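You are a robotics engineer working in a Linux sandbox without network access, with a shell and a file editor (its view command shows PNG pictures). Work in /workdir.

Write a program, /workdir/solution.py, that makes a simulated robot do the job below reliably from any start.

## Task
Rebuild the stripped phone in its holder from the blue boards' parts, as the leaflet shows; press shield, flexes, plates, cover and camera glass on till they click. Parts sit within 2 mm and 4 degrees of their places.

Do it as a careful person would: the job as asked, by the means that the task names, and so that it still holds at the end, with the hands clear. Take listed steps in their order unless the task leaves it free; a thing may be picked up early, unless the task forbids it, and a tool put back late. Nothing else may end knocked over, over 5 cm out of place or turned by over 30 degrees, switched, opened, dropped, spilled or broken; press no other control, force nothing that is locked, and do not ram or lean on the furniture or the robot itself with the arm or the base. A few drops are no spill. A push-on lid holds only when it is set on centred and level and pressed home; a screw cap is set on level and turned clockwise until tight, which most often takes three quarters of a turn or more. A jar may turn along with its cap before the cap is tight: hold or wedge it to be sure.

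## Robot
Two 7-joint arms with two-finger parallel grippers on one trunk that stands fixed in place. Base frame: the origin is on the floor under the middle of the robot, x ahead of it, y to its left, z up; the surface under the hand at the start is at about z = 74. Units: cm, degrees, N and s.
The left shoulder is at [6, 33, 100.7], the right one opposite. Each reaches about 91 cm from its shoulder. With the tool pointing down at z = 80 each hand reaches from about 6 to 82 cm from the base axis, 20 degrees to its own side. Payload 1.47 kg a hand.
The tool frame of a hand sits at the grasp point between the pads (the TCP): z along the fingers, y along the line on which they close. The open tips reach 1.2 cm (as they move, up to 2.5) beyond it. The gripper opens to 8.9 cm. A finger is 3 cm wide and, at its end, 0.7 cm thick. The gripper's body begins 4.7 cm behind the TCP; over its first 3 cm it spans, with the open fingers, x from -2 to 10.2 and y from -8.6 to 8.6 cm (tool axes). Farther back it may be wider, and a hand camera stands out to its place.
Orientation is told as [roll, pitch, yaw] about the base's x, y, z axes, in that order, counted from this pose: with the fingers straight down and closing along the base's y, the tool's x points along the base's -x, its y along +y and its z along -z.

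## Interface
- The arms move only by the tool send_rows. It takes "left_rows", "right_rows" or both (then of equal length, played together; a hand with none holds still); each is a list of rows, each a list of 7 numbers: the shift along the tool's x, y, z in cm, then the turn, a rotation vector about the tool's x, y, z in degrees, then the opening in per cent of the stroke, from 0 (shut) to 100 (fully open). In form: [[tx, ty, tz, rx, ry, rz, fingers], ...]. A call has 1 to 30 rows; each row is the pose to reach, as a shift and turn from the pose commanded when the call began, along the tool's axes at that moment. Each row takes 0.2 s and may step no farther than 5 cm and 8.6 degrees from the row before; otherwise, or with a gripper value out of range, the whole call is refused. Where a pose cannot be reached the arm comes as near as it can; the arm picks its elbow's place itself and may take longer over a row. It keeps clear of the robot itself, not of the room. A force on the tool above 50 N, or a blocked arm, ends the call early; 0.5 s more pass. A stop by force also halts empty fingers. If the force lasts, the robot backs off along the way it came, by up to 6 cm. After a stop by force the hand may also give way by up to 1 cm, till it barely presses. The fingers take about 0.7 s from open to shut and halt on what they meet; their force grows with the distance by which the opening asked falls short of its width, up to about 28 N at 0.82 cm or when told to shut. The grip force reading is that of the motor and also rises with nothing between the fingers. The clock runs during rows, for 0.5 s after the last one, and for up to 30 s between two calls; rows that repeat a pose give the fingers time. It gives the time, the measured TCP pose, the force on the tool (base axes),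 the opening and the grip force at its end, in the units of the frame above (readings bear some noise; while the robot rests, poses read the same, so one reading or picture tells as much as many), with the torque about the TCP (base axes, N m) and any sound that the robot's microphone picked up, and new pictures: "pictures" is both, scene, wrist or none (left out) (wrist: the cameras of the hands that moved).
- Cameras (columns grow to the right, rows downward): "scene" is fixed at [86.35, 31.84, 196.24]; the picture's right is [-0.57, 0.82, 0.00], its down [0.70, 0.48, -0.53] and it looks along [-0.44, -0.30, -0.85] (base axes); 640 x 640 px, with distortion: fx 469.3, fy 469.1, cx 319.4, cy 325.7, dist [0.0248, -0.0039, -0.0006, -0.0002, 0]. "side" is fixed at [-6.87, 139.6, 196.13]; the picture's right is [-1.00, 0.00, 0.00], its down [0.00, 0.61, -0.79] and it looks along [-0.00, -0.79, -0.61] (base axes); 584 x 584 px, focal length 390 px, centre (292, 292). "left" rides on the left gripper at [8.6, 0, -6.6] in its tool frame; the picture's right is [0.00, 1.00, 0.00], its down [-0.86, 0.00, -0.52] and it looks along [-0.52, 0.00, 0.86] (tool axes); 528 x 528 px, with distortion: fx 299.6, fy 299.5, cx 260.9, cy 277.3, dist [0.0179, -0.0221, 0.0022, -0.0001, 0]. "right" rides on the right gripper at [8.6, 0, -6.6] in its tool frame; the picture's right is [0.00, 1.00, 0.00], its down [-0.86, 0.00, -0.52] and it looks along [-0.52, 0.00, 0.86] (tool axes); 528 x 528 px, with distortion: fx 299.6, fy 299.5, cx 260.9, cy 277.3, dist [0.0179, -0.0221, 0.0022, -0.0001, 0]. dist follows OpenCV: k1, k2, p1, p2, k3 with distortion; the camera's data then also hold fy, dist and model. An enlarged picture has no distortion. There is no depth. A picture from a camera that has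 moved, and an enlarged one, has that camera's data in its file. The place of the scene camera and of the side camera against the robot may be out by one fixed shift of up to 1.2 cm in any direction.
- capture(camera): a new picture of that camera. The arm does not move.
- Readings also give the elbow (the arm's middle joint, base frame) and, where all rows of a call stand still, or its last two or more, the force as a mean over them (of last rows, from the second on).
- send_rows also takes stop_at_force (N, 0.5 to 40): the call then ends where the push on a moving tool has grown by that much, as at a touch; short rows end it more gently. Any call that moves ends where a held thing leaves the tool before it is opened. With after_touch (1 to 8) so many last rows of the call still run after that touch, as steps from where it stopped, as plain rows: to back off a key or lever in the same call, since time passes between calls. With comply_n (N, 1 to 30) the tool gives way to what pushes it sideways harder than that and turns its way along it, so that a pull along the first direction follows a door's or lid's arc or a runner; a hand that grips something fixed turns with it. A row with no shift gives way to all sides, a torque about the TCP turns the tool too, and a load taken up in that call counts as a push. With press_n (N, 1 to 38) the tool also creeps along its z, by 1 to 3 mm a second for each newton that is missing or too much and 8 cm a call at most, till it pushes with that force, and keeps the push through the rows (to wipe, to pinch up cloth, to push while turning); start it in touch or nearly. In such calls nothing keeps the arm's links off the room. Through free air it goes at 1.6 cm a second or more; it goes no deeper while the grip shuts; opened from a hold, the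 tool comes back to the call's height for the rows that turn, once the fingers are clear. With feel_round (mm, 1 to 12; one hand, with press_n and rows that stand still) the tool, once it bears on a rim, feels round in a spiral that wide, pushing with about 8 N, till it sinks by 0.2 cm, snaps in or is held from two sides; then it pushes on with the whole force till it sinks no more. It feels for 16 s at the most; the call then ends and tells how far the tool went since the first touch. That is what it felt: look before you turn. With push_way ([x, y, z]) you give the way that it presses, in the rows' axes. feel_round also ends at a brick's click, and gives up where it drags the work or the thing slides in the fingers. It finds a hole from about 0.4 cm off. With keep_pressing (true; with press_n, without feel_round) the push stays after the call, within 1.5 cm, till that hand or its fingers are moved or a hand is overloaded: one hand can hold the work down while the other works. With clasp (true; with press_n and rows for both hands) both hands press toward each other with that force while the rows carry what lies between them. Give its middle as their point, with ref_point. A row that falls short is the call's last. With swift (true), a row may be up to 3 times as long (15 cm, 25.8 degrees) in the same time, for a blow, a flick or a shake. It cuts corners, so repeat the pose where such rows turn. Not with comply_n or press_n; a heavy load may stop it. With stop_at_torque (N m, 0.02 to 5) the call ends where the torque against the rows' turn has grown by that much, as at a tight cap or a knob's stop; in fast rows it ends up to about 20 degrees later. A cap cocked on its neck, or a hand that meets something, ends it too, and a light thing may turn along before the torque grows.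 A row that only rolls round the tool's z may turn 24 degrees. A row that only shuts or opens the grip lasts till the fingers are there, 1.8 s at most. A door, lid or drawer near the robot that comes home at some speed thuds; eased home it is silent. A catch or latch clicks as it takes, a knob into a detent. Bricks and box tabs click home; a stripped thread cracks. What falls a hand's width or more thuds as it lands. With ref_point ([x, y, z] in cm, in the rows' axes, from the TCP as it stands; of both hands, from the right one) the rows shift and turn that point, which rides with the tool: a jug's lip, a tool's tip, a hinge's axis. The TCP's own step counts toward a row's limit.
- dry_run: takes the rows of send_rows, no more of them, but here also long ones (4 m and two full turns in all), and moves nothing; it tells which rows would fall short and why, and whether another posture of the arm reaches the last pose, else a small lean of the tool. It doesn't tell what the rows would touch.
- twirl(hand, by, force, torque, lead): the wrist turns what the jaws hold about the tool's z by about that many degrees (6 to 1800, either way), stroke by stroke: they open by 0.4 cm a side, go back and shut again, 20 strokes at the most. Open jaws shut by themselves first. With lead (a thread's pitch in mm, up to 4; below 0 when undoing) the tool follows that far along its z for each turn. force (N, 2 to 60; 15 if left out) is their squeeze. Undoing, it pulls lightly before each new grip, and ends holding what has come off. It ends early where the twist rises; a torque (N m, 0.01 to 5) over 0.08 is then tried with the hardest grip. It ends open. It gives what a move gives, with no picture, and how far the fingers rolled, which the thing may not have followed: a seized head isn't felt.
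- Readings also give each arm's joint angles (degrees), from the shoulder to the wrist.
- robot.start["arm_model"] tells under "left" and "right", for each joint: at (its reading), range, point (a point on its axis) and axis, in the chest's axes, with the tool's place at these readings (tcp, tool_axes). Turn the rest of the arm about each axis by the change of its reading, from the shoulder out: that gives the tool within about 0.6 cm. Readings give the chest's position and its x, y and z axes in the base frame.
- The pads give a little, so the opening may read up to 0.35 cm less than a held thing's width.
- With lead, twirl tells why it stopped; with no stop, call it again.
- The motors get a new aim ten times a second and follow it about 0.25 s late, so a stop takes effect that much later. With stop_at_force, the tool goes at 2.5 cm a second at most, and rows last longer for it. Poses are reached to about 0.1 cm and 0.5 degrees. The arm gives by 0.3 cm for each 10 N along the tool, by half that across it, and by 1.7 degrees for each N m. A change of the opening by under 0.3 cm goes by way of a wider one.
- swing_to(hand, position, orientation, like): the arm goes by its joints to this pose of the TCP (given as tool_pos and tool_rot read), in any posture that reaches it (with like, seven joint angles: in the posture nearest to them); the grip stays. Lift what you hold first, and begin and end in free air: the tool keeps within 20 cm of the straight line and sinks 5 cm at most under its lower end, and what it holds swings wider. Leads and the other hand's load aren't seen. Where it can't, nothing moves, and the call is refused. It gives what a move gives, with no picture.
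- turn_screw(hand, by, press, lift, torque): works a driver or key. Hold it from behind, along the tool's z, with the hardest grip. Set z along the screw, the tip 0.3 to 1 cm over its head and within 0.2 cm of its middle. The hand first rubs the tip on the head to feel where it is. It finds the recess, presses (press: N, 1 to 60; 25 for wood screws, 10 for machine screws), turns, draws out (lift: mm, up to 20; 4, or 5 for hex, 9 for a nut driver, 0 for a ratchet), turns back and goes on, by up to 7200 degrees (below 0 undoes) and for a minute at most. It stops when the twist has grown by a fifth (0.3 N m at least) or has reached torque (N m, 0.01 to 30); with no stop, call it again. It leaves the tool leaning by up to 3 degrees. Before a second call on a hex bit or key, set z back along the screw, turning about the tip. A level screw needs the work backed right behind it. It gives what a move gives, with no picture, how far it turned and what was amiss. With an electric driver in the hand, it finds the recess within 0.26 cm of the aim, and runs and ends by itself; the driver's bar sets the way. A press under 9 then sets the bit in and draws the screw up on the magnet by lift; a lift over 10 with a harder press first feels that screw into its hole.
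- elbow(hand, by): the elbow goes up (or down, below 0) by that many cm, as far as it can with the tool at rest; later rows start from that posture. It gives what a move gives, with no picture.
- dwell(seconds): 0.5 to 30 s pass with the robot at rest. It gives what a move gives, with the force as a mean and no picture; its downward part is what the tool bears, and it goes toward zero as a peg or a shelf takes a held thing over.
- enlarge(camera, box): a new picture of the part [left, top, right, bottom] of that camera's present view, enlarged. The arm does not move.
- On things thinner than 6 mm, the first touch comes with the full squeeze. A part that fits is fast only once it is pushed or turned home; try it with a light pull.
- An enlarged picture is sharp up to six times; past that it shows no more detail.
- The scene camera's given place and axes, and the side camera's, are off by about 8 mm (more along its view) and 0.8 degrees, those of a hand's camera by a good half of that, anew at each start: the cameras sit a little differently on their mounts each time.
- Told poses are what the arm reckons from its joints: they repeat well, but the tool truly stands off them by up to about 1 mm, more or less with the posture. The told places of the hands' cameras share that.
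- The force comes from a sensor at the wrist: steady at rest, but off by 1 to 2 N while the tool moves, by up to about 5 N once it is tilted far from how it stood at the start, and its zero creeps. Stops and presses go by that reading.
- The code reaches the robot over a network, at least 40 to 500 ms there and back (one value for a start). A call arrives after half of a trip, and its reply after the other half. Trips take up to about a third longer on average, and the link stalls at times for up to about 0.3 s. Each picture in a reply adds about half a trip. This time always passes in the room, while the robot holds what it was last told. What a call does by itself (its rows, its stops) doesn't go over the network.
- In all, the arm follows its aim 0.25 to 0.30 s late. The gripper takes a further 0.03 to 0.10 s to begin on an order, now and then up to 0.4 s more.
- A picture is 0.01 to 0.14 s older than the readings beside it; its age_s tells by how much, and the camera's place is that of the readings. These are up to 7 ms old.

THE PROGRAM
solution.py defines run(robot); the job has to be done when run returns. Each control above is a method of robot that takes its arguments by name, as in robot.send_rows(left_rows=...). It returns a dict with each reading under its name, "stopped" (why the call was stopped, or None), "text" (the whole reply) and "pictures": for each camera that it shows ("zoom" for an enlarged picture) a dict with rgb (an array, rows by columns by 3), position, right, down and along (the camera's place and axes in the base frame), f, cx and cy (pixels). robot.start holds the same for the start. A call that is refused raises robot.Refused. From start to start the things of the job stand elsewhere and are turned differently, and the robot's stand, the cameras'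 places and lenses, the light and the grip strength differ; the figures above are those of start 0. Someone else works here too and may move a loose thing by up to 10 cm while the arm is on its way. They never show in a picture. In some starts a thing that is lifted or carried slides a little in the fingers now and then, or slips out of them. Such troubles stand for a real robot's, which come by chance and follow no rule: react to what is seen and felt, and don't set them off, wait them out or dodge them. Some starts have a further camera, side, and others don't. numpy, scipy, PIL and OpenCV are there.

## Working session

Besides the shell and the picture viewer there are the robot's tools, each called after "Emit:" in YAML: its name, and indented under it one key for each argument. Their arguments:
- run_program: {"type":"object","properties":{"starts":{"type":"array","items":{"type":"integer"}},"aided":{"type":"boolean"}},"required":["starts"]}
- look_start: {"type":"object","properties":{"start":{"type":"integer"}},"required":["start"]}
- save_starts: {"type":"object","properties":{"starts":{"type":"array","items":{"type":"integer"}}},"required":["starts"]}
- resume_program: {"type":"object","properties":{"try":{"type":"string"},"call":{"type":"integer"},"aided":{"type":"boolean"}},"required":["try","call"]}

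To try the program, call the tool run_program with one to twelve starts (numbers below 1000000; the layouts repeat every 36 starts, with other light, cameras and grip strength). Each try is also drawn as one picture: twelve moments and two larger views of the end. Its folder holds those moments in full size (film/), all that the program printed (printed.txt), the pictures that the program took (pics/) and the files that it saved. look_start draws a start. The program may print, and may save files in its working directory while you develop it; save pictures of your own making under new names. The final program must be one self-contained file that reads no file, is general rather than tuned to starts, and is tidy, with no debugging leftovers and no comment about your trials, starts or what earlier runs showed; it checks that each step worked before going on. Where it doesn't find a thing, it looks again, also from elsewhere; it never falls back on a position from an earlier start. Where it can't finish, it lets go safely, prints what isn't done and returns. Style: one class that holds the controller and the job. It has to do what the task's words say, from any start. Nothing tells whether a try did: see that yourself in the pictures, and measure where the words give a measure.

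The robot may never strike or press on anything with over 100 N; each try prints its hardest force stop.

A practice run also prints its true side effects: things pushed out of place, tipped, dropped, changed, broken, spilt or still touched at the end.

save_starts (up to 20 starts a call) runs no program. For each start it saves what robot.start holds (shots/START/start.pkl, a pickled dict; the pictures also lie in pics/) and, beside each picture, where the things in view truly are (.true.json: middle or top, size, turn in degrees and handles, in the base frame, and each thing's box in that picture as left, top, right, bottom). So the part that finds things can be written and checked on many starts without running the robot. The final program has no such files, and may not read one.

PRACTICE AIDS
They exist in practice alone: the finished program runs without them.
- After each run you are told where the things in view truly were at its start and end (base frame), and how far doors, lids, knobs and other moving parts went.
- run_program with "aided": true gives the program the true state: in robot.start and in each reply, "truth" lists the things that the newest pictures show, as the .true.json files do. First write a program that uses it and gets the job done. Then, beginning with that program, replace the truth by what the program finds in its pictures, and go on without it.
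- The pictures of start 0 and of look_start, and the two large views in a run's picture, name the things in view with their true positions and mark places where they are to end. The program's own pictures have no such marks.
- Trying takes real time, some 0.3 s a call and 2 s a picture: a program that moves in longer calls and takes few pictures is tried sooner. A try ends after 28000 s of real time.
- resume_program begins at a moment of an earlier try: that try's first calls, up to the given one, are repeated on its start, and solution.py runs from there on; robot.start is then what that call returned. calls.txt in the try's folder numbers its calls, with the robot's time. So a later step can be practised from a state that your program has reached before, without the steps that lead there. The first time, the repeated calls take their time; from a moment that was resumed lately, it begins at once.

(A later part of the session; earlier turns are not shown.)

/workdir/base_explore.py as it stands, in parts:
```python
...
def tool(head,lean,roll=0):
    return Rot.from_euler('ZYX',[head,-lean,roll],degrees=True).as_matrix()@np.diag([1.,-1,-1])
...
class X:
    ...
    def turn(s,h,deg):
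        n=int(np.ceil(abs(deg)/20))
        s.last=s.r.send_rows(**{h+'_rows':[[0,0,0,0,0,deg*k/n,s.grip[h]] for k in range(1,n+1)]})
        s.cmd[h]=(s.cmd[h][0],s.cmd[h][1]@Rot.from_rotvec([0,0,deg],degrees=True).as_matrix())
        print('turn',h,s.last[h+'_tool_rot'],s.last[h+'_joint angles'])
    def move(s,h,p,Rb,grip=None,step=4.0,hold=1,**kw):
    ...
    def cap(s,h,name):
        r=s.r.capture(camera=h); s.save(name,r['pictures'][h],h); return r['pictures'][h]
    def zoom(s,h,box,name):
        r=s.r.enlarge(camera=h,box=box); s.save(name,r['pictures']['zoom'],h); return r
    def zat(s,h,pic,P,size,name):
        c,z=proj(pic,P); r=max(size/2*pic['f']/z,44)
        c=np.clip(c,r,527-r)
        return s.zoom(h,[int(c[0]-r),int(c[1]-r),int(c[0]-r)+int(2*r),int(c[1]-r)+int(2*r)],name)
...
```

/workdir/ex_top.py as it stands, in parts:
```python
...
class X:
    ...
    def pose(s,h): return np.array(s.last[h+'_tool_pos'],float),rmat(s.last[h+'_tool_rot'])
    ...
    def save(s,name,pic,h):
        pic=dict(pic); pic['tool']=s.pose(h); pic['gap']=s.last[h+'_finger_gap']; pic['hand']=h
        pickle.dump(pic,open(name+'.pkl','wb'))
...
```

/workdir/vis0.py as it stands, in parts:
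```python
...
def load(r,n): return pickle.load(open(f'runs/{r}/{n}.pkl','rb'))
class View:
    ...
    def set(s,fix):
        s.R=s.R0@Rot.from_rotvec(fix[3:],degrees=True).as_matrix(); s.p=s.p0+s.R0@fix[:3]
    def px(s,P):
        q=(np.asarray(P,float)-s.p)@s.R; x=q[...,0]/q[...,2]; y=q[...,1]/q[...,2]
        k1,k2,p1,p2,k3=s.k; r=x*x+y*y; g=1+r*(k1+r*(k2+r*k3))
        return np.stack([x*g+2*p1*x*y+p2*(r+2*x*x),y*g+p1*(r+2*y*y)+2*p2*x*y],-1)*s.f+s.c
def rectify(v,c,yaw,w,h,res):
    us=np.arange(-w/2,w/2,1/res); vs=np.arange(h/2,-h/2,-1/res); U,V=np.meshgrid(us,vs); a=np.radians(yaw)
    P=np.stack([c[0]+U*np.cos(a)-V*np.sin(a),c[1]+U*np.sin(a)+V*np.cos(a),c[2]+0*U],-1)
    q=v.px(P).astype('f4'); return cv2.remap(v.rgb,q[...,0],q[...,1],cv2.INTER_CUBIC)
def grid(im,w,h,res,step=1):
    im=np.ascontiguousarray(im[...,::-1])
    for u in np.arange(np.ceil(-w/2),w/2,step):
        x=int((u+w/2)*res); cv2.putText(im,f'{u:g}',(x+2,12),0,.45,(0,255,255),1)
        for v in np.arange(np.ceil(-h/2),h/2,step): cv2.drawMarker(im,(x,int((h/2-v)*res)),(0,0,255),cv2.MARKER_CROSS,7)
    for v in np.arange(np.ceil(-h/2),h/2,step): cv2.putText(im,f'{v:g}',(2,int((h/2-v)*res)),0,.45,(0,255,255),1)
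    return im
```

```bash
cd /workdir; cat > fit0.py <<'EOF'
# offline geometry measuring
from vis0 import *
from scipy.optimize import least_squares
from scipy.ndimage import gaussian_filter1d
def outline(n=12,m=3):
    # unit description: corner sign, along, normal
    A=[];N=[]
    for k in range(4):
        a=k*np.pi/2; nrm=np.array([np.cos(a),np.sin(a)]).round(); t=np.array([-nrm[1],nrm[0]])
        for s in np.linspace(-.9,.9,n): A.append(nrm+s*t);N.append(nrm)
    return np.array(A),np.array(N)
def pts(pr,n=12):
    u,v,w,h,r,z0,z1=pr[:7]
    if r<0:
        a=np.linspace(0,2*np.pi,2*n,endpoint=False); N=np.stack([np.cos(a),np.sin(a)],1); return np.array([u,v])+N*w/2,N
    A,N=outline(n); return np.array([u,v])+A*[w/2-r,h/2-r]+N*r,N
def world(pose,uv,z):
    a=np.radians(pose[3]); M=np.array([[np.cos(a),-np.sin(a)],[np.sin(a),np.cos(a)]])
    return np.c_[uv@M.T+pose[:2],np.broadcast_to(z,len(uv))+pose[2]],M
def measure(v,P,T,Nw,rng,pol=0):
    p=v.px(P); t=v.px(P+0.02*T)-p; t/=np.linalg.norm(t,axis=1)[:,None]; n=np.stack([-t[:,1],t[:,0]],1)
    n*=np.sign(((v.px(P+0.02*Nw)-p)*n).sum(1))[:,None]
    s=np.arange(-rng-4,rng+4.01,.5); prof=0
    for k in (-3,-1.5,0,1.5,3):
        q=(p[:,None]+s[None,:,None]*n[:,None]+k*t[:,None]).astype('f4'); prof=prof+cv2.remap(v.img,q[...,0],q[...,1],cv2.INTER_LINEAR,borderMode=cv2.BORDER_REPLICATE)/5
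    d=gaussian_filter1d(prof,2,axis=1,order=1)*2
    g=np.linalg.norm(d,axis=2) if pol==0 else np.maximum(pol*d.sum(2)/1.7,0)
    pk=(g>=np.roll(g,1,1))&(g>np.roll(g,-1,1))&(abs(s)<=rng)
    i=np.argmax(pk*g*np.exp(-(s/rng)**2),1); r=np.arange(len(p)); i=np.clip(i,1,len(s)-2)
    a,b,c=g[r,i-1],g[r,i],g[r,i+1]; off=s[i]+.5*np.clip(.5*(a-c)/(a-2*b+c-1e-9),-1,1)
    ok=pk[r,i]&(b>0.012)&(p>6).all(1)&(p<521).all(1)
    return p+off[:,None]*n,n,ok,b
EOF
cat > cal0.py <<'EOF'
from fit0 import *
import glob,sys,os
h=sys.argv[1]
# name: board place, prisms (u,v,w,h,r,z0,z1) z from 75.3
PR={'dock':((-1.4,-6),[(0,0,2.3,1.6,.06,0,.16),(-.745,.295,.64,1.05,.15,.16,.32),(.76,0,.74,.87,.15,.16,.48)]),
'speaker':((4,-6),[(0,0,2.3,1.3,.06,0,.5)]),'motor':((8.4,-6),[(0,0,1,1,-1,0,.4),(0,0,.72,.72,-1,.4,.4)]),'jack':((12.4,-6),[(0,0,1.1,.9,.06,0,.5)]),
'battery':((0,0),[(0,0,6,4.6,.1,0,.46),(.85,-.93,3.66,2.44,.25,.46,.46)]),'coil':((10.2,-.7),[(0,0,3.4,2.3,.3,0,.12)]),'long':((1.2,5.7),[(0,0,7.8,.84,.1,0,.12)]),
'bflex':((10.8,4.3),[(0,0,2.2,.84,.1,0,.12),(.8,0,.42,.6,.1,.12,.12)]),'cover':((5.26,13.85),[(0,0,13.6,6,.6,0,.95),(-5,1.93,3,1.5,.2,.95,.95)])}
PL={'board':((0,0),[(0,0,2.7,3.6,.06,0,.16),(-.5,0,1.2,1.6,.04,.16,.3),(.95,1.1,.64,1.05,.15,.16,.32),(.95,-1.1,.64,1.05,.15,.16,.32)]),
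'ear':((-1.2,-7.5),[(0,0,.9,1.5,.06,0,.5)]),'front':((3,-7.5),[(0,0,.9,.9,.06,0,.5),(0,0,.7,.7,0,.5,.5)]),'main':((7.2,-7.5),[(0,0,1.3,1.3,.06,0,.6),(0,0,1,1,-1,.6,.76)]),
'wide':((7.2,-3.6),[(0,0,1.1,1.1,.06,0,.6),(0,0,.8,.8,-1,.6,.76)]),'shield':((6,.8),[(0,0,1.46,1.86,.1,-.16,.1)]),'bplate':((.8,7),[(0,0,4.1,3.9,.25,0,.16),(-1.52,1.65,.33,.33,-1,.16,.16),(-1.52,-.52,.33,.33,-1,.16,.16)]),
'dplate':((6.6,8),[(0,0,2.4,5.3,.25,0,.16),(.7,1.15,.33,.33,-1,.16,.16),(.7,-1.07,.33,.33,-1,.16,.16)]),'glass':((2.92,14.55),[(0,0,3.3,1.8,.3,.17,.37)])}
P,run,B=(PR,'006_start0',np.array([68.4,-21.4,75.3,-78.])) if h=='right' else (PL,'007_start0',np.array([60.7,19.8,75.3,-83.]))
obs=[]
for n in P:
    for f in glob.glob(f'runs/{run}/{n}_topz.pkl')+glob.glob(f'runs/{run}/{n}_from_*.pkl')+glob.glob(f'runs/008_start0/{n}_obz.pkl'):
        obs.append((n,View(pickle.load(open(f,'rb'))),int('obz' in f),os.path.basename(f)))
names=list(P)
x0=[np.zeros(6),np.zeros(6),np.zeros(3)]; sg=[[.5]*6,[.1,.1,.1,.1,.1,.1],[.05,.05,.5]]
for n in names:
    x0.append(np.array(P[n][0],float)); sg.append([.015,.015] if n not in('cover','glass') else [.05,.05])
    for k,pr in enumerate(P[n][1]): x0.append(np.array(pr,float)); sg.append([1e-4 if k==0 else .1]*2+[.03,.03,1e-4,.003 if pr[5]==0 else .05,.05])
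cut=np.cumsum([len(a) for a in x0])[:-1]; x0=np.concatenate(x0); sg=np.concatenate(sg); x=x0.copy()
def unpack(x):
    a=np.split(x,cut); d={}; i=3
    for n in names: m=len(P[n][1]); d[n]=(a[i],a[i+1:i+1+m]); i+=1+m
    return a[0],a[1],a[2],d
def geo(x,n,v,g,sel=None):
    fix,f2,db,d=x; v.set(fix+g*f2); b=B+[db[0],db[1],0,db[2]]; out=[]
    for k,pr in enumerate(d[n][1]):
        flat=P[n][1][k][5]==P[n][1][k][6]; pr=pr.copy(); pr[4]=P[n][1][k][4]
        uv,N=pts(pr); W,M=world(b,uv+d[n][0],pr[6]); Nw=np.c_[N@M.T,0*N[:,0]]
        out.append((W,Nw))
        if not flat: W2=W.copy(); W2[:,2]+=pr[5]-pr[6]; out.append((W2,Nw))
    return out
def coarse(v,W,Nw):
    gx=cv2.Sobel(cv2.GaussianBlur(v.img,(0,0),2),-1,1,0);gy=cv2.Sobel(cv2.GaussianBlur(v.img,(0,0),2),-1,0,1); G=np.minimum(np.sqrt((gx**2+gy**2).sum(2)),.2)
    p=v.px(W); best=[]
    for dx in range(-100,101,2):
        q=np.clip(np.round(p[None]+np.stack([np.full(101,dx),np.arange(-100,101,2)],1)[:,None]).astype(int),0,527); s=G[q[...,1],q[...,0]].sum(1); best.append((s.max(),dx,-100+2*s.argmax()))
    return np.array(max(best)[1:])
for it,rng in enumerate([5,6,4,3,2.5,2.5]):
    X=unpack(x); M=[]
    for n,v,g,f in obs:
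        G=geo(X,n,v,g); c0=v.c.copy()
        if it==0: v.c=v.c+coarse(v,np.vstack([a[0] for a in G]),None)
        m=[];prev=None
        for W,Nw in G:
            q,nn,ok,b=measure(v,W,np.cross([0,0,1],Nw),Nw,rng)
            face=((v.p-W)*Nw).sum(1)>0
            if prev is not None and np.allclose(prev[0][:,:2],W[:,:2]) and len(prev[0])==len(W) and prev[0][0,2]>W[0,2]:
                ok&=face; near=abs(((v.px(W)-v.px(prev[0]))*nn).sum(1))<6
                m[-1][2]&=~(near&face); ok&=~near
            m.append([q,nn,ok]); prev=(W,) if prev is None or len(m)<2 or True else None
        M.append(m); v.c=c0
    def res(x):
        X=unpack(x); r=[]
        for (n,v,g,f),m in zip(obs,M):
            for (W,Nw),(q,nn,ok) in zip(geo(X,n,v,g),m): r.append((((v.px(W)-q)*nn).sum(1))[ok])
        return np.concatenate(r+[3*(x-x0)/sg])
    s=least_squares(res,x,loss='soft_l1',x_scale=sg,max_nfev=12); x=s.x; print(it,np.median(abs(s.fun)),len(s.fun),x[:15].round(3))
X=unpack(x); np.save(f'tmp/fix_{h}.npy',x[:12])
for n in names: print(n,X[3][n][0].round(3),[tuple(float(a) for a in p.round(3)) for p in X[3][n][1]])
EOF
sed -i 's/if prev is not None and np.allclose(prev\[0\]\[:,:2\],W\[:,:2\]) and len(prev\[0\])==len(W)/if prev is not None and len(prev[0])==len(W) and np.allclose(prev[0][:,:2],W[:,:2])/' cal0.py
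(python3 cal0.py right > tmp/r.txt 2>&1 &  python3 cal0.py left > tmp/l.txt 2>&1; wait); cat tmp/r.txt tmp/l.txt
```

```text
0 1.5594098023571132 2071 [ 0.21   0.09   0.46  -0.125 -0.066  0.065 -0.045  0.015 -0.005 -0.006
 -0.016  0.002 -0.009  0.023 -0.205]
1 0.41891368447454636 2290 [ 0.258  0.096  0.456 -0.056 -0.228  0.149 -0.038  0.018 -0.075  0.007
  0.014  0.027 -0.002  0.024 -0.244]
2 0.38305386957016274 2258 [ 0.26   0.099  0.454 -0.047 -0.236  0.153 -0.038  0.02  -0.079  0.017
  0.019  0.034 -0.002  0.024 -0.251]
3 0.39519835837761974 2263 [ 0.258  0.093  0.448 -0.076 -0.227  0.15  -0.038  0.022 -0.074  0.032
  0.013  0.017 -0.003  0.023 -0.249]
4 0.3919864141067173 2256 [ 0.259  0.093  0.447 -0.072 -0.23   0.151 -0.037  0.02  -0.075  0.026
  0.014  0.019 -0.003  0.023 -0.248]
5 0.38789876470084983 2250 [ 0.259  0.093  0.446 -0.07  -0.232  0.151 -0.037  0.019 -0.077  0.021
  0.014  0.022 -0.002  0.024 -0.249]
dock [-1.382 -5.994] [(0.0, 0.0, 2.32, 1.615, 0.06, -0.0, 0.128), (-0.76, 0.3, 0.641, 1.056, 0.15, 0.139, 0.273), (0.773, 0.009, 0.741, 0.855, 0.15, 0.117, 0.415)]
speaker [ 4.003 -5.997] [(0.0, 0.0, 2.296, 1.3, 0.06, 0.001, 0.503)]
motor [ 8.391 -6.002] [(-0.0, -0.0, 0.953, 1.0, -1.0, 0.0, 0.412), (-0.004, 0.001, 0.715, 0.72, -1.0, 0.4, 0.464)]
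jack [12.385 -6.   ] [(-0.0, 0.0, 1.109, 0.909, 0.06, 0.018, 0.52)]
battery [ 0.027 -0.005] [(0.0, -0.0, 5.959, 4.573, 0.1, 0.0, 0.457), (0.84, -0.932, 3.616, 2.405, 0.25, 0.46, 0.5)]
coil [10.196 -0.693] [(-0.0, 0.0, 3.409, 2.297, 0.3, -0.002, 0.096)]
long [1.209 5.695] [(0.0, -0.0, 7.87, 0.849, 0.1, 0.0, 0.075)]
bflex [10.788  4.295] [(-0.0, -0.0, 2.216, 0.864, 0.1, -0.0, 0.096), (0.797, -0.003, 0.42, 0.619, 0.1, 0.12, 0.15)]
cover [ 5.196 13.896] [(-0.0, 0.0, 13.596, 6.006, 0.6, -0.0, 0.842), (-4.982, 1.921, 2.962, 1.47, 0.2, 0.95, 0.896)]
0 1.9785113030853063 3177 [ 0.528 -0.138  0.358  0.079 -0.01   0.044 -0.055 -0.04   0.002  0.013
 -0.019  0.002  0.01   0.034 -0.125]
1 0.6984543685331353 3229 [ 0.591 -0.142  0.352  0.054 -0.296 -0.029 -0.055 -0.046  0.018  0.032
 -0.006  0.006  0.008  0.035 -0.065]
2 0.5470311569288218 3069 [ 0.584 -0.132  0.352  0.085 -0.285 -0.023 -0.05  -0.035  0.009  0.065
 -0.001  0.029  0.007  0.038 -0.062]
3 0.5133615522122952 3062 [ 0.586 -0.131  0.352  0.087 -0.291 -0.018 -0.05  -0.041  0.014  0.045
  0.001  0.038  0.007  0.037 -0.062]
4 0.4998919596619575 3025 [ 0.599 -0.143  0.349  0.035 -0.34  -0.015 -0.05  -0.035  0.018  0.079
  0.012  0.048  0.005  0.037 -0.067]
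5 0.5130577532338427 3037 [ 0.599 -0.147  0.348  0.018 -0.344 -0.008 -0.049 -0.032  0.021  0.095
  0.012  0.039  0.004  0.036 -0.068]
board [0.    0.021] [(0.0, 0.0, 2.704, 3.609, 0.06, -0.0, 0.151), (-0.502, -0.003, 1.185, 1.601, 0.04, 0.167, 0.295), (0.952, 1.101, 0.651, 1.047, 0.15, 0.153, 0.269), (0.954, -1.107, 0.64, 1.044, 0.15, 0.163, 0.3)]
ear [-1.189 -7.517] [(0.0, -0.0, 0.888, 1.459, 0.06, -0.001, 0.442)]
front [ 3.    -7.501] [(-0.0, -0.0, 0.905, 0.875, 0.06, 0.0, 0.495), (0.005, 0.012, 0.704, 0.694, 0.0, 0.5, 0.53)]
main [ 7.197 -7.499] [(-0.0, 0.0, 1.284, 1.272, 0.06, 0.001, 0.561), (0.002, 0.001, 0.994, 1.0, -1.0, 0.6, 0.748)]
wide [ 7.2 -3.6] [(-0.0, -0.0, 1.062, 1.055, 0.06, -0.003, 0.607), (0.0, 0.001, 0.802, 0.8, -1.0, 0.597, 0.74)]
shield [6.001 0.8  ] [(0.0, -0.0, 1.454, 1.847, 0.1, -0.215, 0.124)]
bplate [0.796 7.007] [(-0.0, 0.0, 4.078, 3.889, 0.25, 0.0, 0.158), (-1.493, 1.62, 0.316, 0.33, -1.0, 0.16, 0.19), (-1.493, -0.529, 0.315, 0.33, -1.0, 0.16, 0.194)]
dplate [6.597 7.997] [(-0.0, -0.0, 2.395, 5.298, 0.25, 0.001, 0.157), (0.706, 1.137, 0.315, 0.33, -1.0, 0.16, 0.18), (0.703, -1.073, 0.315, 0.33, -1.0, 0.16, 0.185)]
glass [ 2.983 14.539] [(0.0, -0.0, 3.257, 1.756, 0.3, 0.124, 0.336)]
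```

```bash
cd /workdir; python3 - <<'EOF'
from vis0 import *
fix=np.load('tmp/fix_right.npy')[:6]
vs=[View(load('006_start0',f'phone{k}_all'),fix) for k in range(4)]
for z in np.arange(75.4,76.0,0.1):
    a=[rectify(v,(74,-1.5,z),-90,8,5,50)[...,1].astype('f4') for v in vs[:2]]
    print(round(z,2),np.round(cv2.phaseCorrelate(a[0],a[1],cv2.createHanningWindow(a[0].shape[::-1],cv2.CV_32F))[0],2))
v=View(load('006_start0','phone3_all'),fix)
cv2.imwrite('tmp/a.png',grid(rectify(v,(73.7,-2.1,75.65),-90,18,10,80),18,10,80))
EOF
```

```text
75.4 [-9.17  0.38]
75.5 [-6.06  0.37]
75.6 [-3.03  0.33]
75.7 [-0.02  0.32]
75.8 [3.08 0.35]
75.9 [6.13 0.3 ]
```

View /workdir/tmp/a.png

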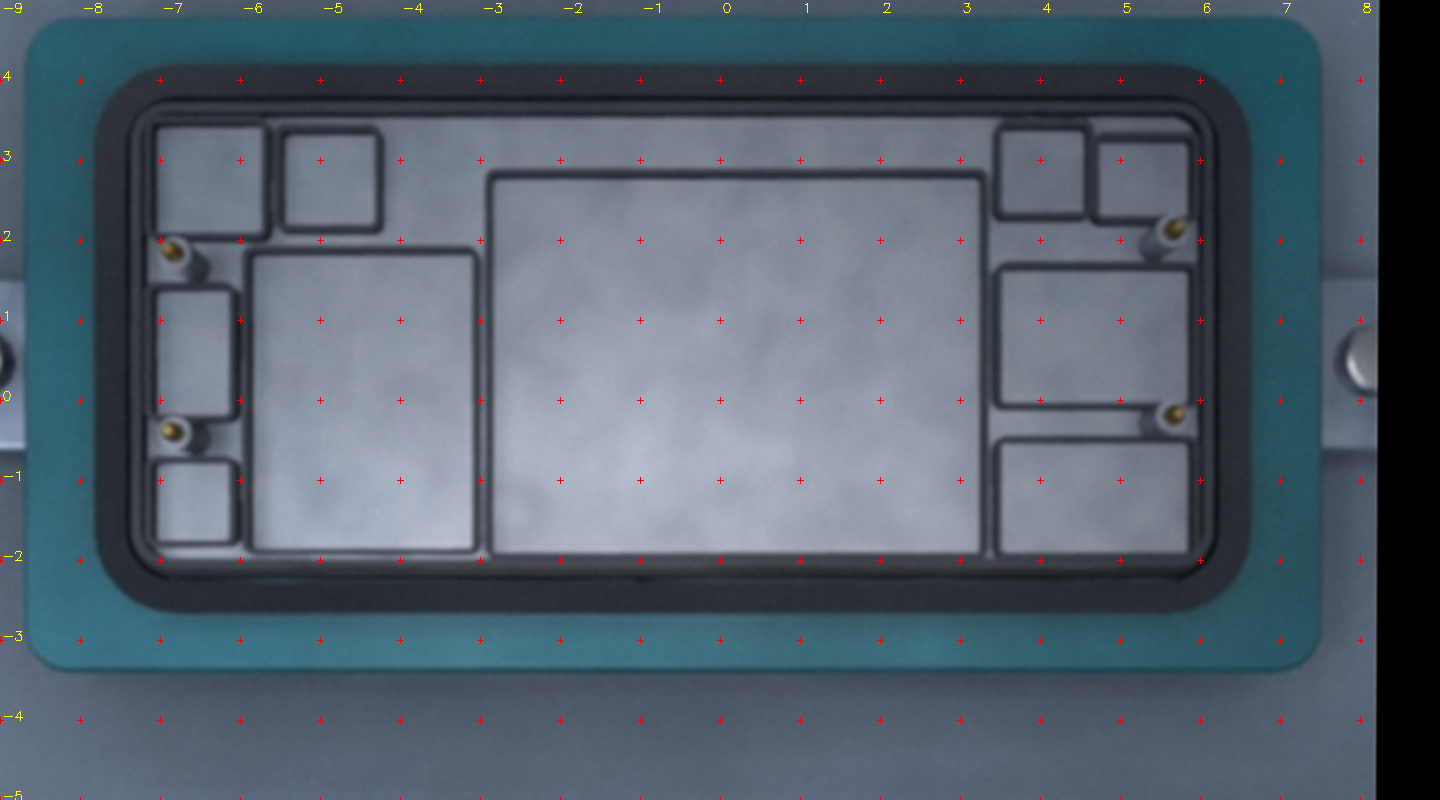

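```bash
cd /workdir; cat > cal1.py <<'EOF'
from fit0 import *
import glob,os
fx=np.load('tmp/fix_right.npy')
K={'main':(-5.75,1.98,1.4,1.4),'wide':(-4.23,1.97,1.16,1.16),'ear':(-5.95,-.19,1,1.58),'front':(-5.95,-2.05,1,1),'board':(-3.85,-.8,2.8,3.7),'battery':(.82,-.36,6.1,4.7),'motor':(4.65,2.07,1.05,1.05),'jack':(5.9,1.98,1.2,1),'dock':(5.3,0,2.4,1.7),'speaker':(5.3,-2,2.4,1.4)}
names=list(K)
obs=[(View(pickle.load(open(f,'rb'))),0,f) for f in sorted(glob.glob('runs/006_start0/phone[013]_[012].pkl')+glob.glob('runs/006_start0/phone[013]_all.pkl')+['runs/006_start0/phone2_1.pkl'])]+[(View(load('008_start0',f'ph{j}_obz')),1,j) for j in range(3)]
# params: fix(6) fix2(6) pose(4) rib t,h ; rim w,h,z ; gasket w,h,z0,z1 ; holder w,h,z0 ; pockets
x0=np.r_[fx,[74.48,-1.48,75.62,-90],[.08,.16],[13.2,5.55,.3],[14.4,6.8,-.1,.15],[16.2,8.2,-.6],np.ravel(list(K.values()))]
sg=np.r_[[.03]*3,[.1]*3,[.05]*6,[.2,.2,.2,1],[.05]*2,[.2]*3,[.2]*4,[.3]*3,[.1]*40]; x=x0.copy()
def geo(x,v,g):
    v.set(x[:6]+g*x[6:12]); pose=x[12:16]; t,hr=x[16:18]; L=[]
    for k in x[28:].reshape(-1,4):
        L.append(((*k,.1,0,hr),-1,1,8)); L.append(((k[0],k[1],k[2]+2*t,k[3]+2*t,.18,0,hr),1,1,8))
    L.append(((0,0,x[18],x[19],.6,0,x[20]),-1,1,20)); L.append(((0,0,x[21],x[22],1,x[23],x[24]),1,1,20)); L.append(((0,0,x[25],x[26],.6,-1.5,x[23]),1,0,20))
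    out=[]
    for j,(pr,sn,pol,n) in enumerate(L):
        uv,N=pts(pr,n); N=N*sn; W,M=world(pose,uv,pr[6]); Nw=np.c_[N@M.T,0*N[:,0]]
        face=((v.p-W)*Nw).sum(1)>0; W[face,2]+=pr[5]-pr[6]
        ok=np.ones(len(W),bool)
        if j==22: ok=~face
        if j<21:
            # the floor beside the edge must be seen
            Q=np.c_[uv+N*.04,np.where(face,0.005,pr[6])]; c=np.r_[(v.p[:2]-pose[:2])@M,v.p[2]-pose[2]]; d=(c-Q)/(c[2]-Q[:,2:])
            for z in np.linspace(0,.3,9):
                S=Q+d*(z-Q[:,2:]); ok&=(abs(S[:,0])<x[18]/2)&(abs(S[:,1])<x[19]/2)|(z>x[20])
                if z<=hr:
                    for k in x[28:].reshape(-1,4):
                        e=np.max(abs(S[:,:2]-k[:2])-k[2:]/2,1); ok&=~((e>0)&(e<t))
        out.append((W,Nw,pol,ok))
    return out
for it,rng in enumerate([7,5,4,3,2.5]):
    M=[]
    for v,g,f in obs:
        m=[]
        for W,Nw,pol,vis in geo(x,v,g):
            q,nn,ok,b=measure(v,W,np.cross([0,0,1],Nw),Nw,rng,pol); m.append((q,nn,ok&vis&(b>.02)))
        M.append(m)
    def geo2(x,v,g):
        v.set(x[:6]+g*x[6:12]); pose=x[12:16]; t,hr=x[16:18]; L=[]
        for k in x[28:].reshape(-1,4):
            L.append(((*k,.1,0,hr),-1,1,8)); L.append(((k[0],k[1],k[2]+2*t,k[3]+2*t,.18,0,hr),1,1,8))
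        L.append(((0,0,x[18],x[19],.6,0,x[20]),-1,1,20)); L.append(((0,0,x[21],x[22],1,x[23],x[24]),1,1,20)); L.append(((0,0,x[25],x[26],.6,-1.5,x[23]),1,0,20))
        U=[];NN=[];Z=[]
        for pr,sn,pol,n in L: uv,N=pts(pr,n); U.append(uv);NN.append(N*sn);Z.append(np.tile(pr[5:7],(len(uv),1)))
        return np.vstack(U),np.vstack(NN),np.vstack(Z)
    MM=[[np.concatenate([a[i] for a in m]) for i in range(3)] for m in M]
    def res(x):
        r=[]; U,N,Z=geo2(x,obs[0][0],0); W0,Mx=world(x[12:16],U,Z[:,1]); Nw=np.c_[N@Mx.T,0*N[:,0]]
        for (v,g,f),(q,nn,ok) in zip(obs,MM):
            v.set(x[:6]+g*x[6:12]); W=W0.copy(); face=((v.p-W)*Nw).sum(1)>0; W[face,2]+=(Z[:,0]-Z[:,1])[face]
            r.append((((v.px(W)-q)*nn).sum(1))[ok])
        return np.concatenate(r+[3*(x-x0)/sg])
    s=least_squares(res,x,loss='soft_l1',f_scale=.5,x_scale=sg,max_nfev=15); x=s.x; print(it,np.median(abs(s.fun)),len(s.fun))
np.set_printoptions(suppress=True)
print(x[:16].round(3),'\nrib',x[16:18].round(3),'rim',x[18:21].round(3),'gasket',x[21:25].round(3),'holder',x[25:28].round(3))
for n,k in zip(names,x[28:].reshape(-1,4)): print(n,k.round(3))
np.save('tmp/phone.npy',x)
ims=[]
for v,g,f in obs[-3:][::-1]:
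    v.set(x[:6]+g*x[6:12]); im=cv2.resize(np.clip(255*(v.rgb[...,::-1]/170.)**.7,0,255).astype('u1'),None,fx=2,fy=2,interpolation=cv2.INTER_CUBIC)
    for u,w in [(-6,.97),(-6,-1.18),(6,1.14),(6,-1.07)]:
        for z in np.arange(0,1.01,.2):
            q=v.px(world(x[12:16],np.array([[u,w]]),z)[0])[0]*2+.5; cv2.drawMarker(im,tuple(q.round().astype(int)),(0,0,255),cv2.MARKER_CROSS,6)
    ims.append(im[::-1,::-1][180:880])
cv2.imwrite('tmp/a.png',np.hstack([ims[0][:,:700],ims[2][:,356:]]))
EOF
python3 cal1.py
```

```text
0 0.5006159111833908 4603
1 0.49072571175410507 4764
2 0.4756992550374462 4767
3 0.4756575144109152 4763
4 0.44928977321545277 4703
[  0.255   0.125   0.449   0.385  -0.242   0.224  -0.04    0.022   0.087
  -0.53   -0.024   0.029  74.594  -1.494  75.663 -90.046] 
rib [0.083 0.129] rim [13.11   5.493  0.222] gasket [14.471  6.876 -0.284  0.002] holder [16.529  8.328 -0.6  ]
main [-5.76   1.944  1.362  1.361]
wide [-4.257  1.944  1.157  1.163]
ear [-5.958 -0.213  0.954  1.558]
front [-5.954 -2.064  0.952  0.954]
board [-3.854 -0.81   2.758  3.658]
battery [ 0.801 -0.36   6.065  4.662]
motor [4.612 2.044 1.065 1.062]
jack [5.872 1.944 1.157 0.96 ]
dock [ 5.258 -0.013  2.361  1.661]
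speaker [ 5.254 -2.015  2.352  1.357]
```

View /workdir/tmp/a.png

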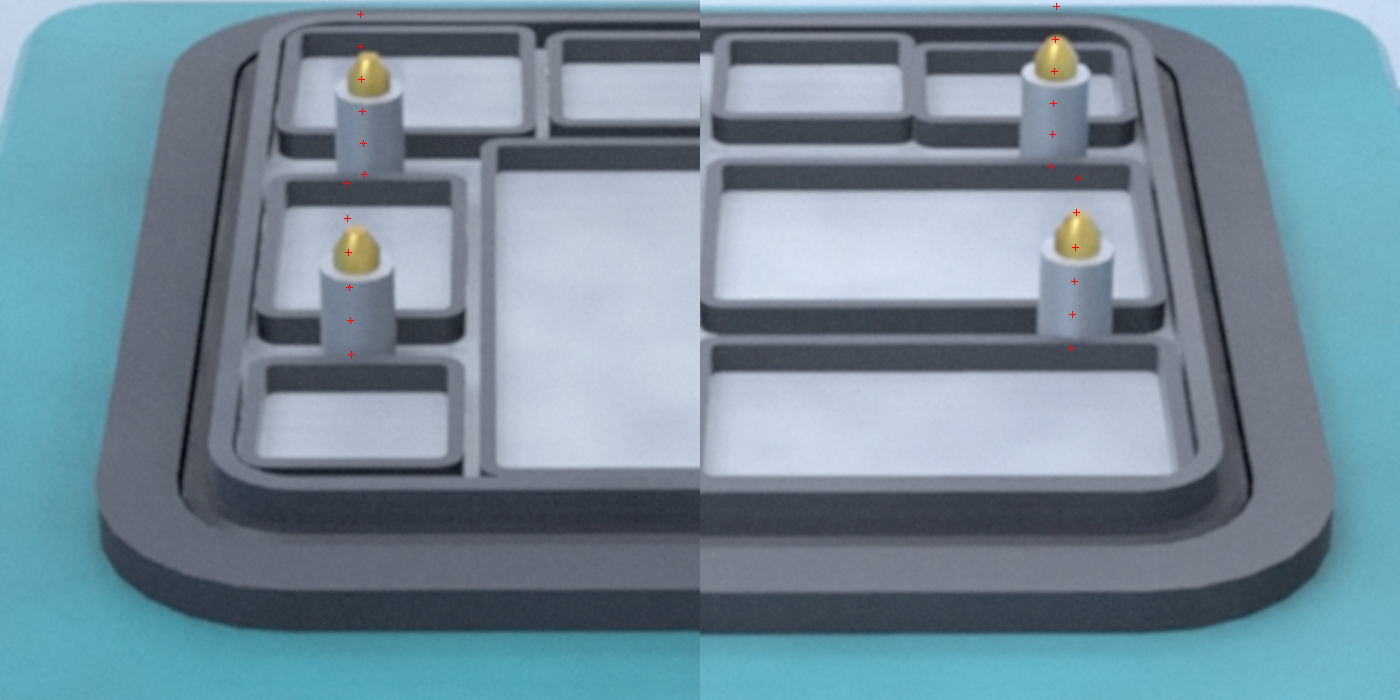

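```bash
cd /workdir
cat base_explore.py > solution.py; cat >> solution.py <<'EOF'
def run(robot):
    x=X(robot)
    x.turn('left',-180); x.turn('right',180)
    R=tool(0,33)
    x.move('right',[50,-14,83],R)
    x.move('left',[45,33,100],tool(0,20))
    for g in (100,75,50,30,15,5,0):
        x.move('right',[50,-14,83],R,grip=g,hold=4)
        x.cap('right',f'f{g}'); x.zoom('right',[130,263,394,527],f'f{g}z')
    x.zoom('right',[216,310,306,400],f'f0zz')
    # small steps
    for d in (0.01,0.02,0.03,0.04,0.06,0.1,0.09,0.08,0.07,0.05,0):
        x.move('right',[50+d,-14+d,83+d],R,hold=2); 
    # touches on the blue board
    for g,lean in ((0,33),(20,33),(60,33),(100,33),(20,20),(20,45)):
        R=tool(12,lean); p=np.array([66.3,-26.6,78.6]) if g<50 else np.array([77.5,-24,78.6])
        x.move('right',p+[0,0,1.5],R,grip=g,hold=2); x.move('right',p,R,hold=2)
        r=x.move('right',p-[0,0,3],R,step=.12,hold=0,stop_at_force=2)
        r=robot.dwell(seconds=.5); x.last=r; print(g,lean,[l for l in r['text'].split('\n') if l.startswith('right') and ('pos' in l or 'force' in l or 'gap' in l)])
        x.move('right',p+[0,0,1.5],R)
    print(r['text'])
    x.move('right',[60,-6,85],tool(0,0),grip=15)
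    x.move('left',[55,16,90],tool(90,-50))
    pic=x.cap('left','side'); x.zat('left',pic,[60,-6,85],10,'sidez')
EOF
```

```text
(no output)
```

Emit:
run_program:
  starts: [0]

```text
start 0: the program ran to its end; ended at 102 s after 71 calls; force stops 0; side effects: none; picture: runs/009_start0/film.png
truly, at the start (base frame, cm): green main board middle [60.7, 19.8, 75.5], turned -83.0 degrees; blue dock board middle [62.3, -21.3, 75.5], turned -78.0 degrees; ear speaker middle [53.1, 20.0, 75.5], turned -83.0 degrees; front camera middle [53.6, 15.9, 75.6], turned -83.0 degrees; main camera middle [54.1, 11.7, 75.7], turned -83.0 degrees; wide camera middle [58.0, 12.2, 75.7], turned -83.0 degrees; speaker box middle [63.4, -26.6, 75.6], turned -78.0 degrees; coin motor middle [64.2, -30.9, 75.5], turned -78.0 degrees; headphone jack middle [65.1, -34.8, 75.6], turned -78.0 degrees; slim battery middle [68.4, -21.4, 75.5], turned -78.0 degrees; charging coil middle [69.8, -31.5, 75.4], turned -78.0 degrees; chip shield middle [62.2, 13.9, 75.3], turned -83.0 degrees; long flex middle [74.2, -21.4, 75.2], turned -78.0 degrees; battery flex middle [74.8, -31.1, 75.2], turned -78.0 degrees; board cover plate middle [67.7, 19.8, 75.4], turned -83.0 degrees; dock cover plate middle [69.4, 14.2, 75.4], turned -83.0 degrees
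truly, at the end (base frame, cm): green main board middle [60.7, 19.8, 75.5], turned -83.0 degrees; blue dock board middle [62.3, -21.3, 75.5], turned -78.0 degrees; front camera middle [53.6, 15.9, 75.6], turned -83.0 degrees; main camera middle [54.1, 11.7, 75.7], turned -83.0 degrees; wide camera middle [58.0, 12.2, 75.7], turned -83.0 degrees; speaker box middle [63.4, -26.6, 75.6], turned -78.0 degrees; coin motor middle [64.2, -30.9, 75.5], turned -78.0 degrees; headphone jack middle [65.1, -34.8, 75.6], turned -78.0 degrees; slim battery middle [68.5, -21.4, 75.5], turned -80.0 degrees; charging coil middle [69.8, -31.5, 75.4], turned -78.0 degrees; chip shield middle [62.2, 13.9, 75.3], turned -83.0 degrees; long flex middle [74.2, -21.4, 75.2], turned -78.0 degrees; battery flex middle [74.8, -31.1, 75.2], turned -78.0 degrees; board cover plate middle [67.7, 19.8, 75.4], turned -83.0 degrees; dock cover plate middle [69.4, 14.2, 75.4], turned -83.0 degrees; purple back cover middle [83.1, -23.7, 75.8], turned -78.0 degrees
 line, as far along as the tool got 83.8 [-26.8, 38.5, 31.8, 111.9, -45.9, 19.3, 26.0] []
20 20 ['right_tool_pos: [66.33, -26.54, 77.35]', 'right_ft_force: [0.0, 0.0, 0.2]', 'right_mean force: [-0.07, 0.05, 0.11]', 'right_finger_gap: 1.76', 'right_gripper_force: 0.0']
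move right [ 66.3 -26.6  80.1] err [-0.06 -0.03  0.  ] [-0.2  0.2  0. ] F [-0.1, 0.2, -0.2] gap 1.76 0.1 None 86.1 [-29.7, 35.4, 35.8, 112.5, -42.1, 22.7, 22.3] []
move right [ 66.3 -26.6  80.1] err [-0.05 -0.05  0.01] [0.1 0.3 0.2] F [0.1, 0.0, -0.3] gap 1.76 0.2 None 88.1 [24.1, 37.7, -31.0, 124.6, -43.4, -33.7, 42.3] []
move right [ 66.3 -26.6  78.6] err [-0.03 -0.08  0.06] [0.1 0.3 0.1] F [-0.1, 0.1, -0.1] gap 1.76 0.1 None 89.4 [24.5, 40.5, -31.0, 124.1, -40.9, -35.5, 41.1] []
move right [ 66.3 -26.6  75.6] err [-0.04  0.01  1.75] [0.1 0.3 0.1] F [-0.3, 0.1, 0.1] gap 1.76 0.1 stopped in row 13 (right hand): the force on the tool changed by as much as was asked; the commanded pose now lies on the row's line, as far along as the tool got 92.7 [24.8, 42.9, -30.9, 123.7, -38.8, -37.0, 40.2] []
20 45 ['right_tool_pos: [66.26, -26.58, 77.35]', 'right_ft_force: [-0.4, -0.2, 0.0]', 'right_mean force: [-0.19, -0.09, 0.06]', 'right_finger_gap: 1.76', 'right_gripper_force: 0.2']
move right [ 66.3 -26.6  80.1] err [-0.06 -0.01 -0.01] [-0.4  0.   0.1] F [0.0, 0.2, -0.2] gap 1.76 0.1 None 95.0 [24.5, 37.7, -30.8, 125.0, -41.7, -33.6, 40.6] []
t: 93.9
left_tool_pos: [45.01, 32.96, 99.98]
left_tool_rot: [0.0, 19.9, 179.8]
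left_ft_force: [0.9, -0.1, 0.6]
left_mean force: [0.92, -0.07, 0.64]
left_wrist_torque: [0.02, 0.16, 0.0]
left_finger_gap: 8.88
left_gripper_force: 0.0
left_joint angles: [10.9, -31.8, -10.0, 146.9, -8.1, 44.8, 6.1]
left_elbow: [-4.69, 35.99, 128.3]
right_tool_pos: [66.26, -26.58, 77.35]
right_tool_rot: [-0.2, 44.7, -168.0]
right_ft_force: [-0.4, -0.2, 0.0]
right_mean force: [-0.19, -0.09, 0.06]
right_wrist_torque: [0.01, -0.03, 0.01]
right_finger_gap: 1.76
right_gripper_force: 0.2
right_joint angles: [24.8, 42.9, -30.9, 123.7, -38.8, -37.0, 40.2]
right_elbow: [28.2, -25.7, 119.11]
chest position: [-0.0, 0.01, 100.71]
chest axes: [[1.0, 0.0, 0.0], [0.0, 1.0, 0.0], [0.0, 0.0, 1.0]]
move right [60. -6. 85.] err [-0.06  0.02 -0.06] [-0.2 -0.1  0.1] F [0.7, 0.4, -0.1] gap 1.36 0.1 None 97.3 [1.8, 36.6, 31.5, 91.4, -21.8, 58.2, 39.8] []
move left [55. 16. 90.] err [ 0.   -0.02 -0.04] [-0.1  0.3 -0.1] F [1.1, -0.2, 1.3] gap 8.88 0.1 None 101.0 [10.6, 16.0, -10.3, 118.1, 61.6, 65.0, 53.1] []
```

```bash
cd /workdir; sed -n '4,60p' runs/009_start0/printed.txt | sed 's/the force on the tool changed by as much as was asked; the commanded pose now lies on the row.s line, as far along as the tool got//; s/\[[-0-9., ]*\] \[\]$//; s/right_//g' | cut -c1-170 | head -50; python3 - <<'EOF'
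from vis0 import *
L=lambda n: np.clip(255*(load('009_start0',n)['rgb'][...,::-1]/220.)**.6,0,255).astype('u1')
cv2.imwrite('tmp/a.png',np.vstack([np.hstack([L('f100z'),L('f50z'),L('f15z')]),np.hstack([L('f15'),L('f0zz'),L('sidez')])]))
EOF
```

```text
move left [ 45.  33. 100.] err [-0.01  0.   -0.02] [-0.1  0.1 -0.2] F [0.4, -0.2, 0.5] gap 8.88 0.2 None 9.2 
move right [ 50. -14.  83.] err [ 0.02  0.04 -0.02] [-0.2 -0.   0.1] F [0.1, -0.1, 0.1] gap 8.88 0.0 None 10.9 
move right [ 50. -14.  83.] err [ 0.02  0.03 -0.02] [-0.2 -0.   0.1] F [-0.2, -0.1, 0.0] gap 6.68 0.1 None 13.4 
move right [ 50. -14.  83.] err [ 0.02  0.03 -0.02] [-0.2 -0.   0.1] F [-0.2, -0.2, -0.1] gap 4.4 0.1 None 15.9 
move right [ 50. -14.  83.] err [ 0.02  0.03 -0.02] [-0.2 -0.   0.1] F [0.0, -0.3, 0.0] gap 2.68 0.0 None 18.4 
move right [ 50. -14.  83.] err [ 0.02  0.03 -0.02] [-0.2 -0.   0.1] F [-0.1, 0.0, 0.0] gap 1.28 0.1 None 20.8 
move right [ 50. -14.  83.] err [ 0.02  0.03 -0.02] [-0.2 -0.   0.1] F [0.0, -0.2, 0.2] gap 0.4 0.0 None 23.3 
move right [ 50. -14.  83.] err [ 0.02  0.03 -0.02] [-0.2 -0.   0.1] F [-0.2, -0.2, 0.2] gap 0.0 23.4 None 25.8 
move right [ 50.01 -13.99  83.01] err [ 0.01  0.02 -0.03] [-0.2 -0.   0.1] F [-0.1, -0.1, -0.1] gap 0.0 23.3 None 27.9 
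move right [ 50.02 -13.98  83.02] err [ 0.    0.01 -0.04] [-0.2 -0.   0.1] F [-0.3, 0.0, 0.1] gap 0.0 23.5 None 29.1 
move right [ 50.03 -13.97  83.03] err [-0.01  0.   -0.05] [-0.2 -0.   0.1] F [0.0, -0.2, 0.1] gap 0.0 22.5 None 30.4 
move right [ 50.04 -13.96  83.04] err [-0.02 -0.01 -0.06] [-0.2 -0.   0.1] F [0.1, -0.3, -0.1] gap 0.0 22.6 None 31.8 
move right [ 50.06 -13.94  83.06] err [-0.04 -0.04  0.01] [-0.2 -0.   0.1] F [0.0, 0.1, 0.0] gap 0.0 23.0 None 33.1 
move right [ 50.1 -13.9  83.1] err [ 0.   -0.01 -0.02] [-0.2 -0.   0.1] F [0.2, 0.1, 0.0] gap 0.0 22.2 None 34.5 
move right [ 50.09 -13.91  83.09] err [0.01 0.   0.  ] [-0.2 -0.   0.1] F [0.3, -0.1, -0.3] gap 0.0 23.1 None 35.7 
move right [ 50.08 -13.92  83.08] err [0.02 0.01 0.01] [-0.2 -0.   0.1] F [-0.1, -0.2, -0.1] gap 0.0 22.3 None 37.0 
move right [ 50.07 -13.93  83.07] err [0.03 0.02 0.02] [-0.2 -0.   0.1] F [0.1, 0.0, 0.0] gap 0.0 22.7 None 38.3 
move right [ 50.05 -13.95  83.05] err [0.05 0.04 0.04] [-0.2 -0.   0.1] F [0.2, 0.1, -0.1] gap 0.0 22.9 None 39.6 
move right [ 50. -14.  83.] err [ 0.02  0.   -0.03] [-0.2 -0.   0.1] F [0.0, -0.1, 0.0] gap 0.0 22.8 None 40.9 
move right [ 66.3 -26.6  80.1] err [ 0.   -0.02  0.04] [ 0.1  0.1 -0.1] F [0.1, 0.1, -0.2] gap 0.0 22.7 None 43.2 
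move right [ 66.3 -26.6  78.6] err [ 0.02 -0.03  0.07] [ 0.1  0.1 -0.1] F [0.0, -0.1, 0.2] gap 0.0 22.7 None 44.5 
move right [ 66.3 -26.6  75.6] err [-0.02 -0.01  1.74] [ 0.1  0.1 -0. ] F [0.1, -0.3, 0.3] gap 0.0 23.2 stopped in row 14 (right hand):  47.9 
0 33 ['tool_pos: [66.28, -26.62, 77.34]', 'ft_force: [-0.1, -0.3, 0.2]', 'mean force: [-0.08, -0.17, 0.2]', 'finger_gap: 0.0', 'gripper_force: 22.6']
move right [ 66.3 -26.6  80.1] err [ 0.04 -0.02  0.05] [ 0.1  0.1 -0.1] F [0.1, -0.1, -0.1] gap 0.0 23.2 None 50.2 
move right [ 66.3 -26.6  80.1] err [0.03 0.   0.03] [-0.4 -0.2 -0.2] F [-0.1, 0.1, -0.1] gap 1.8 0.0 None 51.7 
move right [ 66.3 -26.6  78.6] err [-0.01  0.08 -0.03] [-0.3 -0.2 -0. ] F [0.0, 0.2, 0.0] gap 1.8 0.1 None 53.0 
move right [ 66.3 -26.6  75.6] err [0.03 0.08 1.82] [-0.3 -0.2 -0.1] F [0.1, -0.2, 0.3] gap 1.8 0.0 stopped in row 12 (right hand):  56.1 
20 33 ['tool_pos: [66.34, -26.52, 77.43]', 'ft_force: [-0.2, -0.2, 0.1]', 'mean force: [-0.27, -0.15, 0.27]', 'finger_gap: 1.8', 'gripper_force: 0.0']
move right [ 66.3 -26.6  80.1] err [-0.11 -0.08 -0.04] [0.3 0.1 0.2] F [0.2, -0.4, -0.8] gap 1.8 0.0 None 58.5 
move right [ 77.5 -24.   80.1] err [ 0.   -0.09 -0.03] [0.2 0.1 0.2] F [0.1, 0.0, 0.1] gap 5.28 0.0 None 60.2 
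move right [ 77.5 -24.   78.6] err [-0.06 -0.07  0.03] [0.2 0.1 0.2] F [0.2, 0.0, -0.1] gap 5.28 0.1 None 61.5 
move right [ 77.5 -24.   75.6] err [-0.06 -0.1   1.58] [0.2 0.1 0.2] F [-0.2, 0.3, 0.3] gap 5.28 0.0 stopped in row 13 (right hand):  64.9 
60 33 ['tool_pos: [77.44, -24.1, 77.18]', 'ft_force: [-0.2, 0.0, 0.2]', 'mean force: [-0.25, 0.05, 0.21]', 'finger_gap: 5.28', 'gripper_force: 0.0']
move right [ 77.5 -24.   80.1] err [0.03 0.09 0.03] [-0.  -0.   0.3] F [-0.1, -0.1, -0.1] gap 5.28 0.1 None 67.3 
move right [ 77.5 -24.   80.1] err [0.03 0.07 0.02] [-0.  -0.   0.2] F [0.2, -0.1, -0.1] gap 8.88 0.2 None 69.1 
move right [ 77.5 -24.   78.6] err [-0.03  0.04 -0.03] [-0.  -0.   0.2] F [-0.2, -0.2, 0.0] gap 8.88 0.0 None 70.4 
move right [ 77.5 -24.   75.6] err [0.03 0.07 0.7 ] [-0.  -0.   0.2] F [0.0, -0.1, 0.2] gap 8.88 0.2 stopped in row 21 (right hand):  75.3 
100 33 ['tool_pos: [77.53, -23.92, 76.31]', 'ft_force: [-0.3, 0.0, 0.1]', 'mean force: [-0.05, -0.09, 0.1]', 'finger_gap: 8.88', 'gripper_force: 0.1']
move right [ 77.5 -24.   80.1] err [ 0.01 -0.05  0.06] [-0.1 -0.1 -0.3] F [-0.2, -0.2, 0.0] gap 8.88 0.0 None 77.6 
move right [ 66.3 -26.6  80.1] err [-0.01 -0.01  0.01] [ 0.1 -0.3 -0.5] F [0.1, 0.2, -0.2] gap 1.76 0.0 None 79.3 
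move right [ 66.3 -26.6  78.6] err [ 0.01  0.04 -0.03] [ 0.1 -0.3 -0.4] F [0.2, 0.1, -0.1] gap 1.76 0.1 None 80.6 
move right [ 66.3 -26.6  75.6] err [0.03 0.06 1.75] [ 0.  -0.2 -0.4] F [0.1, 0.0, 0.5] gap 1.76 0.0 stopped in row 13 (right hand):  83.8 
20 20 ['tool_pos: [66.33, -26.54, 77.35]', 'ft_force: [0.0, 0.0, 0.2]', 'mean force: [-0.07, 0.05, 0.11]', 'finger_gap: 1.76', 'gripper_force: 0.0']
move right [ 66.3 -26.6  80.1] err [-0.06 -0.03  0.  ] [-0.2  0.2  0. ] F [-0.1, 0.2, -0.2] gap 1.76 0.1 None 86.1 
move right [ 66.3 -26.6  80.1] err [-0.05 -0.05  0.01] [0.1 0.3 0.2] F [0.1, 0.0, -0.3] gap 1.76 0.2 None 88.1 
move right [ 66.3 -26.6  78.6] err [-0.03 -0.08  0.06] [0.1 0.3 0.1] F [-0.1, 0.1, -0.1] gap 1.76 0.1 None 89.4 
move right [ 66.3 -26.6  75.6] err [-0.04  0.01  1.75] [0.1 0.3 0.1] F [-0.3, 0.1, 0.1] gap 1.76 0.1 stopped in row 13 (right hand):  92.7 
20 45 ['tool_pos: [66.26, -26.58, 77.35]', 'ft_force: [-0.4, -0.2, 0.0]', 'mean force: [-0.19, -0.09, 0.06]', 'finger_gap: 1.76', 'gripper_force: 0.2']
move right [ 66.3 -26.6  80.1] err [-0.06 -0.01 -0.01] [-0.4  0.   0.1] F [0.0, 0.2, -0.2] gap 1.76 0.1 None 95.0 
t: 93.9
```

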